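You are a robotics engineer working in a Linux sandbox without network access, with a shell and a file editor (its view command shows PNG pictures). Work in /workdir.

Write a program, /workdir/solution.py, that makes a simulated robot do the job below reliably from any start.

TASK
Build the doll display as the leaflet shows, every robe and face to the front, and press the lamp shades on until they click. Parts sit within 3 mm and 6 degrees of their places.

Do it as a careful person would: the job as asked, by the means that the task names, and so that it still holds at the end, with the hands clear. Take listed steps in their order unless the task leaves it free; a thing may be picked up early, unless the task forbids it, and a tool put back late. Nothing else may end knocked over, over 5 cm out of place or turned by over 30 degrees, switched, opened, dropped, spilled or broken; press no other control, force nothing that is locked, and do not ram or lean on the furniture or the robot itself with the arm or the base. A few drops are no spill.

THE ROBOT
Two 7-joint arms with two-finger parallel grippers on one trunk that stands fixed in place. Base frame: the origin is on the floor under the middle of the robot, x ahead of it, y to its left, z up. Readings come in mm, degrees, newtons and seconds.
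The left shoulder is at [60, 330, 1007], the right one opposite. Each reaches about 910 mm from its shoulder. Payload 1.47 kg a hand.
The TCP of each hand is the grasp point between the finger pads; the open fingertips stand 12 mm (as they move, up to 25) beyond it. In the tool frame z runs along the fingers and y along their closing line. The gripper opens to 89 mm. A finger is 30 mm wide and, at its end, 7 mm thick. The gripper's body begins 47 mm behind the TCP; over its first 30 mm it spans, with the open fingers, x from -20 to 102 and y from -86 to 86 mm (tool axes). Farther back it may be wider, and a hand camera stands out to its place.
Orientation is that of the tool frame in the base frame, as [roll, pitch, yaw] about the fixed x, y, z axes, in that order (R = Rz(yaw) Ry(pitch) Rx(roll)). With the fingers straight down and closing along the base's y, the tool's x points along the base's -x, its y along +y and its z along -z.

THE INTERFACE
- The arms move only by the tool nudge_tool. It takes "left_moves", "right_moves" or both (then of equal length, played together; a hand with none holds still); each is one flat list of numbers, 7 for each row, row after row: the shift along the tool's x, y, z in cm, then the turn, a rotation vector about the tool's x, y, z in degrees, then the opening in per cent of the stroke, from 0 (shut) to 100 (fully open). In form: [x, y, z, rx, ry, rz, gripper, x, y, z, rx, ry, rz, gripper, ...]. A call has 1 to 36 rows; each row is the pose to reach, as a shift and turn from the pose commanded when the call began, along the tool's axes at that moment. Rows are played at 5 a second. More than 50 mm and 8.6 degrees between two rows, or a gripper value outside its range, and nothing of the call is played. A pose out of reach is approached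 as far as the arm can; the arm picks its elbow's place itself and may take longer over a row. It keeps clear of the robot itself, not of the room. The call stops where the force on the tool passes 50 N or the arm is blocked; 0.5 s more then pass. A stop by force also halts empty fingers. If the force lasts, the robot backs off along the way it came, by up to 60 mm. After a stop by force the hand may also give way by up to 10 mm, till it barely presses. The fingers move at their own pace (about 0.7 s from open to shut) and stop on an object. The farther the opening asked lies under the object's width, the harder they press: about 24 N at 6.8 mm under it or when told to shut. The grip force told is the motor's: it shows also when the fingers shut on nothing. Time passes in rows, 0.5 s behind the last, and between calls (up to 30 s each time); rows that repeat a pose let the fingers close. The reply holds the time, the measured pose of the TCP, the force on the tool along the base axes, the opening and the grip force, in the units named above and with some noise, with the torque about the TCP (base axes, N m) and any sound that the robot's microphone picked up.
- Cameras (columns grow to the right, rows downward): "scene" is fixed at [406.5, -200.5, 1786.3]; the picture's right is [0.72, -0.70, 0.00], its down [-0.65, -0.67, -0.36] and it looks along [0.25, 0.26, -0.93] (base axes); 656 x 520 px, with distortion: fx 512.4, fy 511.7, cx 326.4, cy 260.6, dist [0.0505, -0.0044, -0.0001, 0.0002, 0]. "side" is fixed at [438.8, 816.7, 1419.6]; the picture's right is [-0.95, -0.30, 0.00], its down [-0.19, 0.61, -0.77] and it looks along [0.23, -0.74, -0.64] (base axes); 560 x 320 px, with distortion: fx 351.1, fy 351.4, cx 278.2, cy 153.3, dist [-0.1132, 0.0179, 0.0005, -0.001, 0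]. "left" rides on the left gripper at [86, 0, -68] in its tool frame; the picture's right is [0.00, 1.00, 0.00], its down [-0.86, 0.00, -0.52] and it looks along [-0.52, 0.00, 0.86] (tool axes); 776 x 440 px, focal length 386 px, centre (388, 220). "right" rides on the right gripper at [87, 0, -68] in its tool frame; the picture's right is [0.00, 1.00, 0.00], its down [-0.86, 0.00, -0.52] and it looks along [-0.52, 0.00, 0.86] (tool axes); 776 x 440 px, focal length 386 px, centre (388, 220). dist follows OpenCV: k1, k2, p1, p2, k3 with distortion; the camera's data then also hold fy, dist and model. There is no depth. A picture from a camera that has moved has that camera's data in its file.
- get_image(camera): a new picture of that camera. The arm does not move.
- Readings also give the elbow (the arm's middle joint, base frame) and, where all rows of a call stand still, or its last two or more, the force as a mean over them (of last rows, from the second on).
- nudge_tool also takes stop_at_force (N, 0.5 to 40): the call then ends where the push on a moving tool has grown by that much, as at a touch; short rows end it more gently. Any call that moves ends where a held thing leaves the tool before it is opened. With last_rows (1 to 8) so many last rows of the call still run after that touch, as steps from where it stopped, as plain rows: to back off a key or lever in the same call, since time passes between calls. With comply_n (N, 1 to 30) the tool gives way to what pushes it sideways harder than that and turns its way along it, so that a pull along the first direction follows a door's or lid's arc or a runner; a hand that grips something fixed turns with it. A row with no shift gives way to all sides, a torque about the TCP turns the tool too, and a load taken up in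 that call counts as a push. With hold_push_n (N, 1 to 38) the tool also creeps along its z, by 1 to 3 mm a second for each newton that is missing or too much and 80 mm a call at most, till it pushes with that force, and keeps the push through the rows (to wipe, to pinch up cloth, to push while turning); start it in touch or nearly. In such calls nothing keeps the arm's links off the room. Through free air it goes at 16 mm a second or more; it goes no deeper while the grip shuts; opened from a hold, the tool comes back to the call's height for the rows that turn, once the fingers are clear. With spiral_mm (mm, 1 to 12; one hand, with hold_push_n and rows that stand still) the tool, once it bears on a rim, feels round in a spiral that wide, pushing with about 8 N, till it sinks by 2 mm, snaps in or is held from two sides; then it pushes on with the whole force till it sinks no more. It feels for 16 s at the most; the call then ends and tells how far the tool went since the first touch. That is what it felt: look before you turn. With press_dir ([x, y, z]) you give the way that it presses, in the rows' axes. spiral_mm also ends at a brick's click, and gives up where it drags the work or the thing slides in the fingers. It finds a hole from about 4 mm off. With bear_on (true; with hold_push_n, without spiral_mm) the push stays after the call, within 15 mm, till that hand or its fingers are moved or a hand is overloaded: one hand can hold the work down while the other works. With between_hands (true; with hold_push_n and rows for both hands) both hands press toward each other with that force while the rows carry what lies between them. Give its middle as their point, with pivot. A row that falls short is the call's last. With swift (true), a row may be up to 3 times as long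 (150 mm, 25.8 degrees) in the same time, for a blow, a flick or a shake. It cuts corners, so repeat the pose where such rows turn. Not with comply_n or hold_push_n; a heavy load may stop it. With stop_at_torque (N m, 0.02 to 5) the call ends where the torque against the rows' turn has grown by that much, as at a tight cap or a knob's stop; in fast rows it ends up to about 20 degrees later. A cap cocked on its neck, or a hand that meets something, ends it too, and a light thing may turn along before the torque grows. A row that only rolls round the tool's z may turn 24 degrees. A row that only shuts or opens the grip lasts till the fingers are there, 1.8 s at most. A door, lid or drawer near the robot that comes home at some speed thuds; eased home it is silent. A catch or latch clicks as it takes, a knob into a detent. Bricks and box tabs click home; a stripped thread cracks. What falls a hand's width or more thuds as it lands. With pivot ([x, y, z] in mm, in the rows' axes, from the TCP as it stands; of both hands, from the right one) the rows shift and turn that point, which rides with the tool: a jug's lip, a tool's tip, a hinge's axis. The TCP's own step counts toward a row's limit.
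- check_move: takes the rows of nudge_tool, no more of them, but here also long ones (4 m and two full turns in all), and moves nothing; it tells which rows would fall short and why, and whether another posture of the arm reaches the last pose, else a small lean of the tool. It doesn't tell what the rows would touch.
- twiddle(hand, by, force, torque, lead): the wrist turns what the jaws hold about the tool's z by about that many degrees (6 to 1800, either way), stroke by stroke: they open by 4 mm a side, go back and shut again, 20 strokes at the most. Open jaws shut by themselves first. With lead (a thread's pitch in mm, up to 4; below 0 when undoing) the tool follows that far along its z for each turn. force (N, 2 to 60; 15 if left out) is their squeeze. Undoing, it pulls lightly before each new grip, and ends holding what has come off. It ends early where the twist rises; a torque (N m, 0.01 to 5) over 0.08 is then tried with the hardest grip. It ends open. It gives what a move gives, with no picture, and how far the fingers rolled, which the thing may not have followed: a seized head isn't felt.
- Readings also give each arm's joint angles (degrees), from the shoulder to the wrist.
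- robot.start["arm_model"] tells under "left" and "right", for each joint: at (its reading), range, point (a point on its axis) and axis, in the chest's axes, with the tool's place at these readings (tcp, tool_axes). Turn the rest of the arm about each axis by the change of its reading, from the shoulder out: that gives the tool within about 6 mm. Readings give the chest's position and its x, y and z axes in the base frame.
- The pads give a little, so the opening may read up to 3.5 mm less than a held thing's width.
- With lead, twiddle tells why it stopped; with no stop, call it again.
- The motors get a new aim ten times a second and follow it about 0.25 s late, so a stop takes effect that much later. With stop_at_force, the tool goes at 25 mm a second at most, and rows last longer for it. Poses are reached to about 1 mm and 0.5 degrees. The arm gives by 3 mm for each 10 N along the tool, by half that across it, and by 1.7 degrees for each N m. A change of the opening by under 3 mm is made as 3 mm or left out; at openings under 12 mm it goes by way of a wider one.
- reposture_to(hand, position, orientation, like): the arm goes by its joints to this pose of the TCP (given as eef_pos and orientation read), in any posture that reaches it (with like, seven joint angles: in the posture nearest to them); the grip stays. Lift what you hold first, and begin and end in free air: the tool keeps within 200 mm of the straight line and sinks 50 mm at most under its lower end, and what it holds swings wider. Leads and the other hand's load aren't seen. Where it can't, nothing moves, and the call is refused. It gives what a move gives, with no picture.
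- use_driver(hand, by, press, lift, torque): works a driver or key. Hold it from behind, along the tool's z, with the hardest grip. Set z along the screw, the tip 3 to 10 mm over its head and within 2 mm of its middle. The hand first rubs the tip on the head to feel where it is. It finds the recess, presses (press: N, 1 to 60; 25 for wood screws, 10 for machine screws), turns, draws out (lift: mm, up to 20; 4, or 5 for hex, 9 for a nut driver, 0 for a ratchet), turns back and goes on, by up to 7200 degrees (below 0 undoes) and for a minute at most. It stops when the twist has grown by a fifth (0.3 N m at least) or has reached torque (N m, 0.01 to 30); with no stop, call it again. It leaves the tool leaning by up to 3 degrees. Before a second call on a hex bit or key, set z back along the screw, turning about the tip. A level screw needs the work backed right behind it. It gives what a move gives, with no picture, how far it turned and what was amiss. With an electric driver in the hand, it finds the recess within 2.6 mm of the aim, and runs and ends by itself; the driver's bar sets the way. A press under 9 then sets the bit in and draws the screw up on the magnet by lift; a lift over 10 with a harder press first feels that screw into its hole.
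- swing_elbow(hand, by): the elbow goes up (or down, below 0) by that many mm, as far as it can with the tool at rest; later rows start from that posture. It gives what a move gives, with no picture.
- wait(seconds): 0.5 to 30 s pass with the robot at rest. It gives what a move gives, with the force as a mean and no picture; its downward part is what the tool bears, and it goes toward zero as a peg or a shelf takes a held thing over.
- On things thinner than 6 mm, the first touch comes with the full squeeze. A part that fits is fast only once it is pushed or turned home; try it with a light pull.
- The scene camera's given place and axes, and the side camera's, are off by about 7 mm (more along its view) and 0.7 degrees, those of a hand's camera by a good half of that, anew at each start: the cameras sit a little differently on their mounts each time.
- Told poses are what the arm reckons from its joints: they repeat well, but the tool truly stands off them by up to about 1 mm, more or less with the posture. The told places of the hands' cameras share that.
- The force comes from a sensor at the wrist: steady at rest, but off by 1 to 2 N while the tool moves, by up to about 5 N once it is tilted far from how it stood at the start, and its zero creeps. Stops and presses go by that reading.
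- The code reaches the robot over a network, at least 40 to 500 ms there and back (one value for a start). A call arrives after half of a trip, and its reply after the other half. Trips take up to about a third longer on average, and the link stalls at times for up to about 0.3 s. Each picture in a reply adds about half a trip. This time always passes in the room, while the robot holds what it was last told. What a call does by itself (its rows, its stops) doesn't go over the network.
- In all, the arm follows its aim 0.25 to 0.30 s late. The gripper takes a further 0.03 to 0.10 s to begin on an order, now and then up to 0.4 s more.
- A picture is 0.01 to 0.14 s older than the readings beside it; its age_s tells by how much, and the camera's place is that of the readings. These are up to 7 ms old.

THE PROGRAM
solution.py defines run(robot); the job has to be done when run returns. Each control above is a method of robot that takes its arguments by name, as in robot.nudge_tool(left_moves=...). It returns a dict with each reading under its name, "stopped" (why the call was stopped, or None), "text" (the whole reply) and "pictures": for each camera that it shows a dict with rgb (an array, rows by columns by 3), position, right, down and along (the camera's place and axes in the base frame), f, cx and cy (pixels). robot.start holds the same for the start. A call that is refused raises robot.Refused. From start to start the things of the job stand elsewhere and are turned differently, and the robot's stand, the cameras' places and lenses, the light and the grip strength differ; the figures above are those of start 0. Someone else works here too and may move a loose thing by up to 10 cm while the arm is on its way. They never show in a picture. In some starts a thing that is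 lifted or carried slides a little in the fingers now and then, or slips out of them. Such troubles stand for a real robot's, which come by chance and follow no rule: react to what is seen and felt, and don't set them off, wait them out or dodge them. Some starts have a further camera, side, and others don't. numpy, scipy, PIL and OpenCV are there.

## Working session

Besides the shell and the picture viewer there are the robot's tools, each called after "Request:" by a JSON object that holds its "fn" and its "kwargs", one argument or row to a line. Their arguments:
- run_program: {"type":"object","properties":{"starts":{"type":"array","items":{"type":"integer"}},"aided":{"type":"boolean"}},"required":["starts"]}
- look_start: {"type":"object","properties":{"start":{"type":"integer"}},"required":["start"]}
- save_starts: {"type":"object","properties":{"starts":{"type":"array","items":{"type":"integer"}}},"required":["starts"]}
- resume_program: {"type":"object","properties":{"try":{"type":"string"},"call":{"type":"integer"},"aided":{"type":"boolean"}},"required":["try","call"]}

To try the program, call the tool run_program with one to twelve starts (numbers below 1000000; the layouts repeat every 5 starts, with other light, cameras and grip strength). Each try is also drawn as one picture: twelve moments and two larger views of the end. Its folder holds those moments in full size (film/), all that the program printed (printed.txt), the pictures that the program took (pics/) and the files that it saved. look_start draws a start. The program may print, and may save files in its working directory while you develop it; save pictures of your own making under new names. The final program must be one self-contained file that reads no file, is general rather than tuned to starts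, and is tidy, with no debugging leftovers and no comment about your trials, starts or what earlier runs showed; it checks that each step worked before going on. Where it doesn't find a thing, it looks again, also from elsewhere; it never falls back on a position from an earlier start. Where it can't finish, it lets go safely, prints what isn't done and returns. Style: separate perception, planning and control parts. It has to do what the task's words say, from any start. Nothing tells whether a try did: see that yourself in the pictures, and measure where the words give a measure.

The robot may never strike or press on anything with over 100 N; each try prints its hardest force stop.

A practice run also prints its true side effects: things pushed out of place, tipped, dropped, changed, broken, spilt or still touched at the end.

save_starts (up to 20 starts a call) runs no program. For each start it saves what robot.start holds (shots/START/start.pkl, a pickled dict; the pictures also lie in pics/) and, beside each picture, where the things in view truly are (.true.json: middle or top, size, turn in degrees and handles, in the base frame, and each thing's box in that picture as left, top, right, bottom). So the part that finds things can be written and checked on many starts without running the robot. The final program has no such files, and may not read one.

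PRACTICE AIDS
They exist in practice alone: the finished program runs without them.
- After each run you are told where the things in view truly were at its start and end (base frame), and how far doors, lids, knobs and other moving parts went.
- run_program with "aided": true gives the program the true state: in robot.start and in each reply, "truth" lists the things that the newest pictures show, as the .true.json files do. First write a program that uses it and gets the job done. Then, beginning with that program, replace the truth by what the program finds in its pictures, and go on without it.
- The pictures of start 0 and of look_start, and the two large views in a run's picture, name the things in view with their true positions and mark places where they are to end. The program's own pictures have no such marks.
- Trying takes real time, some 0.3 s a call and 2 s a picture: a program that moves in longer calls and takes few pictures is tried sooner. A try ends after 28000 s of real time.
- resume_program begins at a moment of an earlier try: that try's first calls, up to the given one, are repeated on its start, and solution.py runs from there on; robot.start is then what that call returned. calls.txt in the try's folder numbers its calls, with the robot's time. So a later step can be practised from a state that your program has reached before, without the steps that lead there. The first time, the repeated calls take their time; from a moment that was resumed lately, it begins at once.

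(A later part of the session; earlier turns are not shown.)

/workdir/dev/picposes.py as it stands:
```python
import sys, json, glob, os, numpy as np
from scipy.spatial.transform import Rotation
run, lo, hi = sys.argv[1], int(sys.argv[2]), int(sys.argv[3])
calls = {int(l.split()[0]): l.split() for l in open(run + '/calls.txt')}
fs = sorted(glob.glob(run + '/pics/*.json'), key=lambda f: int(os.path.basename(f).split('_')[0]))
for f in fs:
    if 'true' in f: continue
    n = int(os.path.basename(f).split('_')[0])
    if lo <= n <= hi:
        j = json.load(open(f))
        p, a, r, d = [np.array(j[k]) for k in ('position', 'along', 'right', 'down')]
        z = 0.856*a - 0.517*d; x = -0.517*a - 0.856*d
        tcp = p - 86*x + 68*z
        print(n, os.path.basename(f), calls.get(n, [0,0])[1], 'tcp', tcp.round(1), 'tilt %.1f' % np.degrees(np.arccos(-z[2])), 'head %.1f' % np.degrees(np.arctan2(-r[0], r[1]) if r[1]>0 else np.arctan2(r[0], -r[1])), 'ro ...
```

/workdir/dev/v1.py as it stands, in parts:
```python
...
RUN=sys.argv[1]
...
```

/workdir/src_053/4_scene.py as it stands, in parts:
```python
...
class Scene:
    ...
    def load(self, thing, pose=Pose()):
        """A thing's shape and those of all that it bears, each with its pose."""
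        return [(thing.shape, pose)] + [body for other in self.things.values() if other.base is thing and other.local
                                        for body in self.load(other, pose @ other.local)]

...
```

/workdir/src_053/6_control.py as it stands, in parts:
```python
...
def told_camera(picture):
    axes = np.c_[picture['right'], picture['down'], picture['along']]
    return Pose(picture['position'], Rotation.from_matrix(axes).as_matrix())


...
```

View /tmp/m.png

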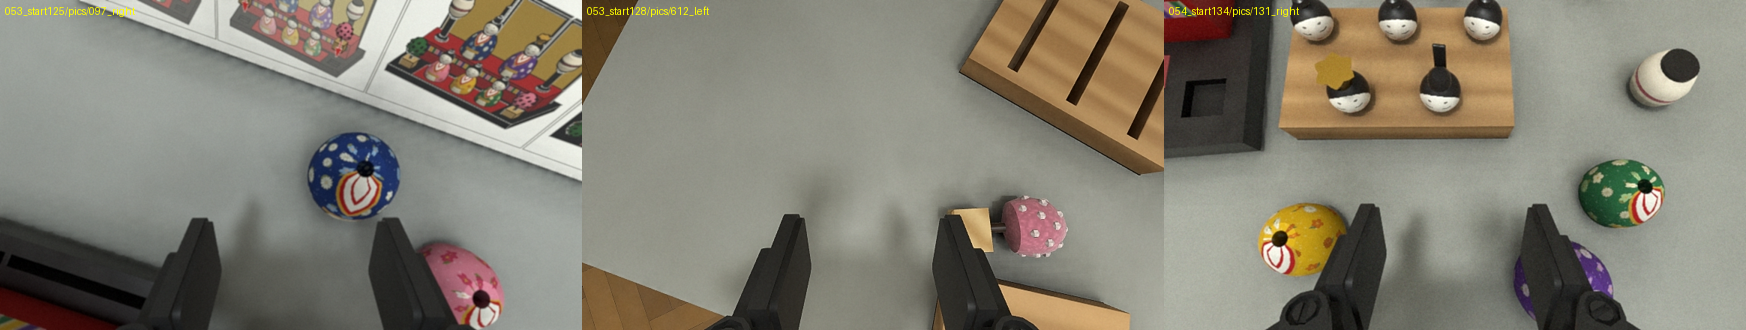

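```bash
cd /workdir; ls runs/053_start128/film; export OMP_NUM_THREADS=1; cat > dev/v8.py <<'E'
exec(open('/workdir/dev/v1.py').read())
from PIL import ImageDraw
pt=np.array([575,415,765.]); tiles=[]
allp=sorted(((int(os.path.basename(f).split('_')[0]),os.path.basename(f).split('_')[1][:-5]) for f in glob.glob(f'/workdir/runs/{RUN}/pics/*.json') if 'left' in f or 'right' in f))
for n,h in allp:
    if n>660: break
    j=json.load(open(f'/workdir/runs/{RUN}/pics/{n:03d}_{h}.json')); c=told_camera(j); l=(pt-c.p)@c.R
    if l[2]<20: continue
    u=np.array([j['cx'],j['cy']])+j['f']*l[:2]/l[2]
    if 0<u[0]<776 and 0<u[1]<470:
        r=int(90*j['f']/l[2]); im=Image.open(f'/workdir/runs/{RUN}/pics/{n:03d}_{h}.png').convert('RGB').crop((u[0]-r,u[1]-r,u[0]+r,u[1]+r)).resize((220,220))
        ImageDraw.Draw(im).text((3,3),f'{n} {h}',fill=(255,255,0)); tiles.append(im)
o=Image.new('RGB',(220*7,220*((len(tiles)+6)//7)))
for i,im in enumerate(tiles): o.paste(im,(220*(i%7),220*(i//7)))
o.save('/tmp/m.png')
E
python3 dev/v8.py 053_start128; python3 dev/picposes.py runs/053_start128 0 612 2>/dev/null | grep left | cut -c1-80 | awk 'NR>12'
```

```text
00_0s.png
01_44s.png
02_111s.png
03_160s.png
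04_229s.png
05_320s.png
06_444s.png
07_621s.png
08_852s.png
09_1001s.png
10_1172s.png
11_1325s.png
True
0.9617407938785271 [ 86.4  -1.7 -61.8] [726.7  60.3 738.1] -2.3445102349306244
95 095_left.json 184.4 tcp [753.   61.6 844.7] tilt 35.0 head 87.7 roll -0.6
213 213_left.json 394.2 tcp [532.8 350.4 856.7] tilt 30.0 head -29.0 roll -0.1
216 216_left.json 398.4 tcp [533.  349.8 800.6] tilt 30.0 head -29.0 roll -0.1
220 220_left.json 402.8 tcp [533.5 348.8 821.3] tilt 30.0 head -29.0 roll -0.1
224 224_left.json 411.9 tcp [692.  -49.1 862. ] tilt 31.5 head -2.7 roll -0.4
228 228_left.json 417.7 tcp [730.4 -50.8 857.1] tilt 31.6 head -2.6 roll -0.7
233 233_left.json 427.1 tcp [730.3 -50.5 893.1] tilt 31.7 head -2.5 roll -0.7
240 240_left.json 437.4 tcp [539.4 277.4 856.8] tilt 29.9 head 24.9 roll -0.3
243 243_left.json 445.1 tcp [539.6 278.8 800.3] tilt 30.4 head 24.9 roll -0.0
247 247_left.json 450.6 tcp [539.7 278.6 821.6] tilt 30.4 head 24.9 roll 0.0
251 251_left.json 461.4 tcp [701.4 179.5 863.3] tilt 31.4 head -11.7 roll 0.2
255 255_left.json 471.3 tcp [740.1 171.9 858.1] tilt 31.7 head -11.2 roll -0.2
260 260_left.json 477.9 tcp [739.6 171.4 893.5] tilt 31.7 head -11.2 roll -0.2
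323 323_left.json 603.9 tcp [733.9 267.7 940.2] tilt 48.2 head 77.3 roll -0.0
327 327_left.json 608.5 tcp [734.2 267.6 898.7] tilt 48.2 head 77.7 roll -0.0
331 331_left.json 616.3 tcp [736.2 275.  920.3] tilt 44.8 head 77.7 roll -0.0
334 334_left.json 625.2 tcp [ 753.6  -32.  1051. ] tilt 44.6 head -2.0 roll -0.3
338 338_left.json 629.5 tcp [792.9 -34.2 920.5] tilt 44.6 head -1.9 roll -0.2
344 344_left.json 645.0 tcp [792.8 -34.3 934.4] tilt 44.7 head -2.0 roll -0.3
347 347_left.json 648.9 tcp [758.2 371.6 938.1] tilt 37.1 head 77.3 roll -0.2
350 350_left.json 655.3 tcp [758.8 371.9 899.1] tilt 37.1 head 77.2 roll -0.2
354 354_left.json 661.9 tcp [756.3 364.5 920.7] tilt 40.1 head 77.8 roll -0.3
357 357_left.json 666.2 tcp [ 761.8  146.6 1059.6] tilt 39.9 head -2.1 roll -0.1
362 362_left.json 681.0 tcp [801.4 145.1 920.4] tilt 39.9 head -2.2 roll -0.0
367 367_left.json 689.7 tcp [801.6 146.  934.8] tilt 40.0 head -2.1 roll 0.1
370 370_left.json 692.9 tcp [792.2 146.  958.2] tilt 45.0 head -2.2 roll -0.2
378 378_left.json 709.7 tcp [800.8 146.6 936.2] tilt 44.9 head -2.2 roll -0.2
381 381_left.json 715.1 tcp [793.5 146.5 958.6] tilt 44.9 head -2.2 roll -0.2
388 388_left.json 725.8 tcp [799.2 146.6 936.1] tilt 45.1 head -2.4 roll 0.1
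392 392_left.json 732.7 tcp [746.7 324.5 935.8] tilt 42.2 head 77.6 roll -0.0
395 395_left.json 739.7 tcp [747.3 325.5 901.2] tilt 42.2 head 77.6 roll -0.0
399 399_left.json 744.2 tcp [745.4 317.8 924. ] tilt 45.2 head 77.6 roll 0.2
402 402_left.json 752.5 tcp [ 737.2   59.  1060.6] tilt 52.1 head -2.4 roll -0.1
406 406_left.json 758.7 tcp [775.7  57.6 921. ] tilt 52.2 head -2.2 roll 0.1
412 412_left.json 771.3 tcp [776.   57.  936.2] tilt 52.1 head -1.9 roll -0.0
415 415_left.json 775.7 tcp [788.   56.  958.3] tilt 45.1 head -2.1 roll -0.3
422 422_left.json 785.6 tcp [795.7  56.2 936.3] tilt 45.1 head -2.1 roll -0.3
586 586_left.json 1059.5 tcp [708.5 484.9 843.5] tilt 39.6 head -20.3 roll -0.1
589 589_left.json 1062.5 tcp [709.9 483.8 796.7] tilt 40.0 head -19.0 roll -0.2
593 593_left.json 1069.2 tcp [709.3 484.6 810.2] tilt 40.1 head -19.0 roll -0.2
596 596_left.json 1071.3 tcp [646.3 198.7 829.1] tilt 39.7 head -20.1 roll -0.3
600 600_left.json 1076.1 tcp [681.6 184.2 823.9] tilt 39.4 head -20.1 roll -0.2
606 606_left.json 1085.2 tcp [681.6 183.9 856.1] tilt 39.2 head -20.3 roll 0.2
612 612_left.json 1094.9 tcp [564.8 421.7 843.3] tilt 40.0 head 19.1 roll -0.3
```

View /tmp/m.png

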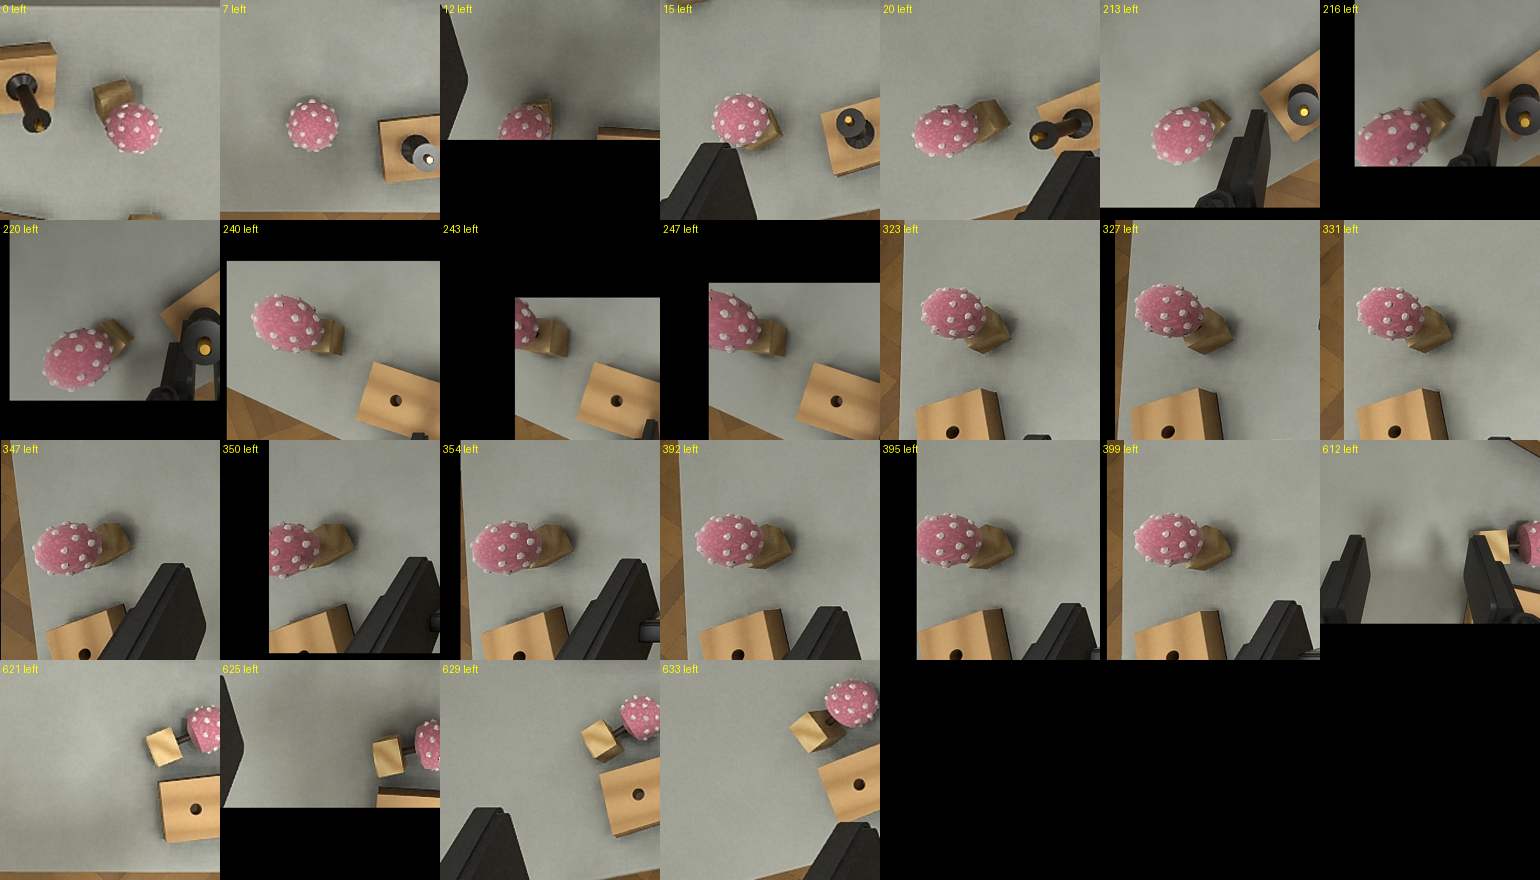

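```bash
cd /workdir; python3 - <<'E'
from PIL import Image, ImageDraw
fs=['07_621s','08_852s','09_1001s','10_1172s']
o=Image.new('RGB',(400*4,400))
for i,f in enumerate(fs):
    im=Image.open(f'runs/053_start128/film/{f}.png').convert('RGB').crop((70,120,290,340)).resize((400,400),Image.LANCZOS); ImageDraw.Draw(im).text((5,5),f,fill=(255,255,0)); o.paste(im,(400*i,0))
o.save('/tmp/m.png')
E
sed -n 575,622p runs/053_start128/calls.txt | tr '\n' ';'
```

```text
575 1041.3 s check_move;576 1044.4 s nudge_tool;577 1045.5 s nudge_tool;578 1045.8 s get_image;579 1046.5 s check_move;580 1049.2 s nudge_tool;581 1050.3 s nudge_tool;582 1050.7 s get_image;583 1053.4 s reposture_to;584 1054.5 s nudge_tool;585 1054.9 s get_image;586 1059.5 s reposture_to;587 1059.9 s check_move;588 1061.4 s nudge_tool;589 1062.5 s nudge_tool;590 1062.8 s get_image;591 1066.5 s reposture_to;592 1066.9 s check_move;593 1069.2 s nudge_tool;594 1070.3 s nudge_tool;595 1070.7 s get_image;596 1071.3 s check_move;597 1074.0 s nudge_tool;598 1075.1 s nudge_tool;599 1075.5 s get_image;600 1076.1 s check_move;601 1079.2 s nudge_tool;602 1080.3 s nudge_tool;603 1080.7 s get_image;604 1081.3 s check_move;605 1084.1 s nudge_tool;606 1085.2 s nudge_tool;607 1085.6 s get_image;608 1088.3 s reposture_to;609 1089.5 s nudge_tool;610 1089.8 s get_image;611 1094.5 s reposture_to;612 1094.9 s check_move;613 1096.4 s nudge_tool;614 1097.5 s nudge_tool;615 1097.8 s get_image;616 1101.5 s reposture_to;617 1105.1 s reposture_to;618 1105.5 s check_move;619 1107.6 s nudge_tool;620 1108.7 s nudge_tool;621 1109.1 s get_image;622 1109.7 s check_move;
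```

View /tmp/m.png

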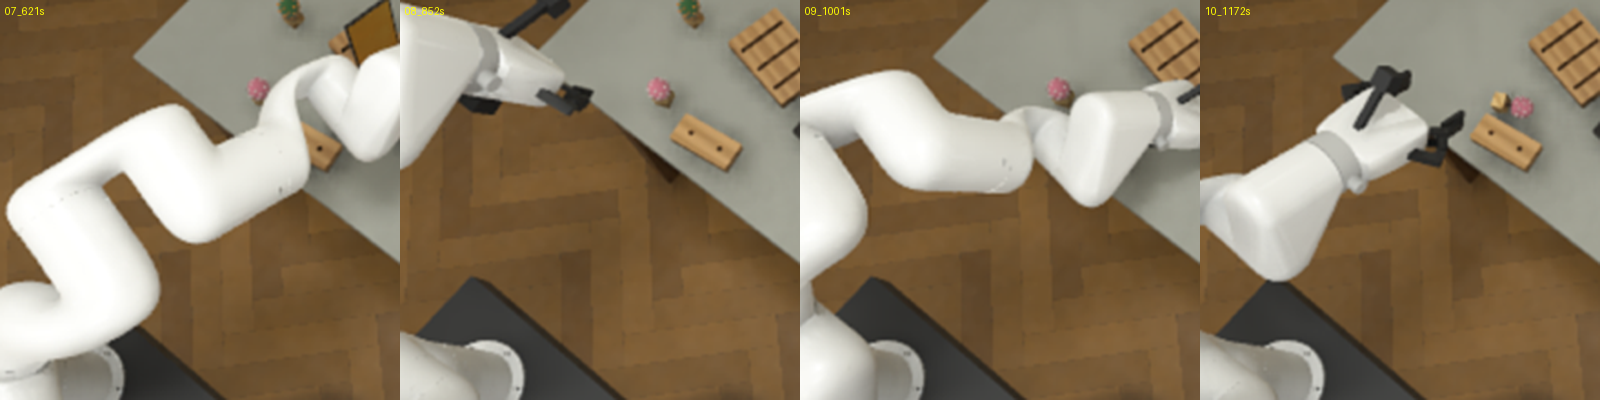

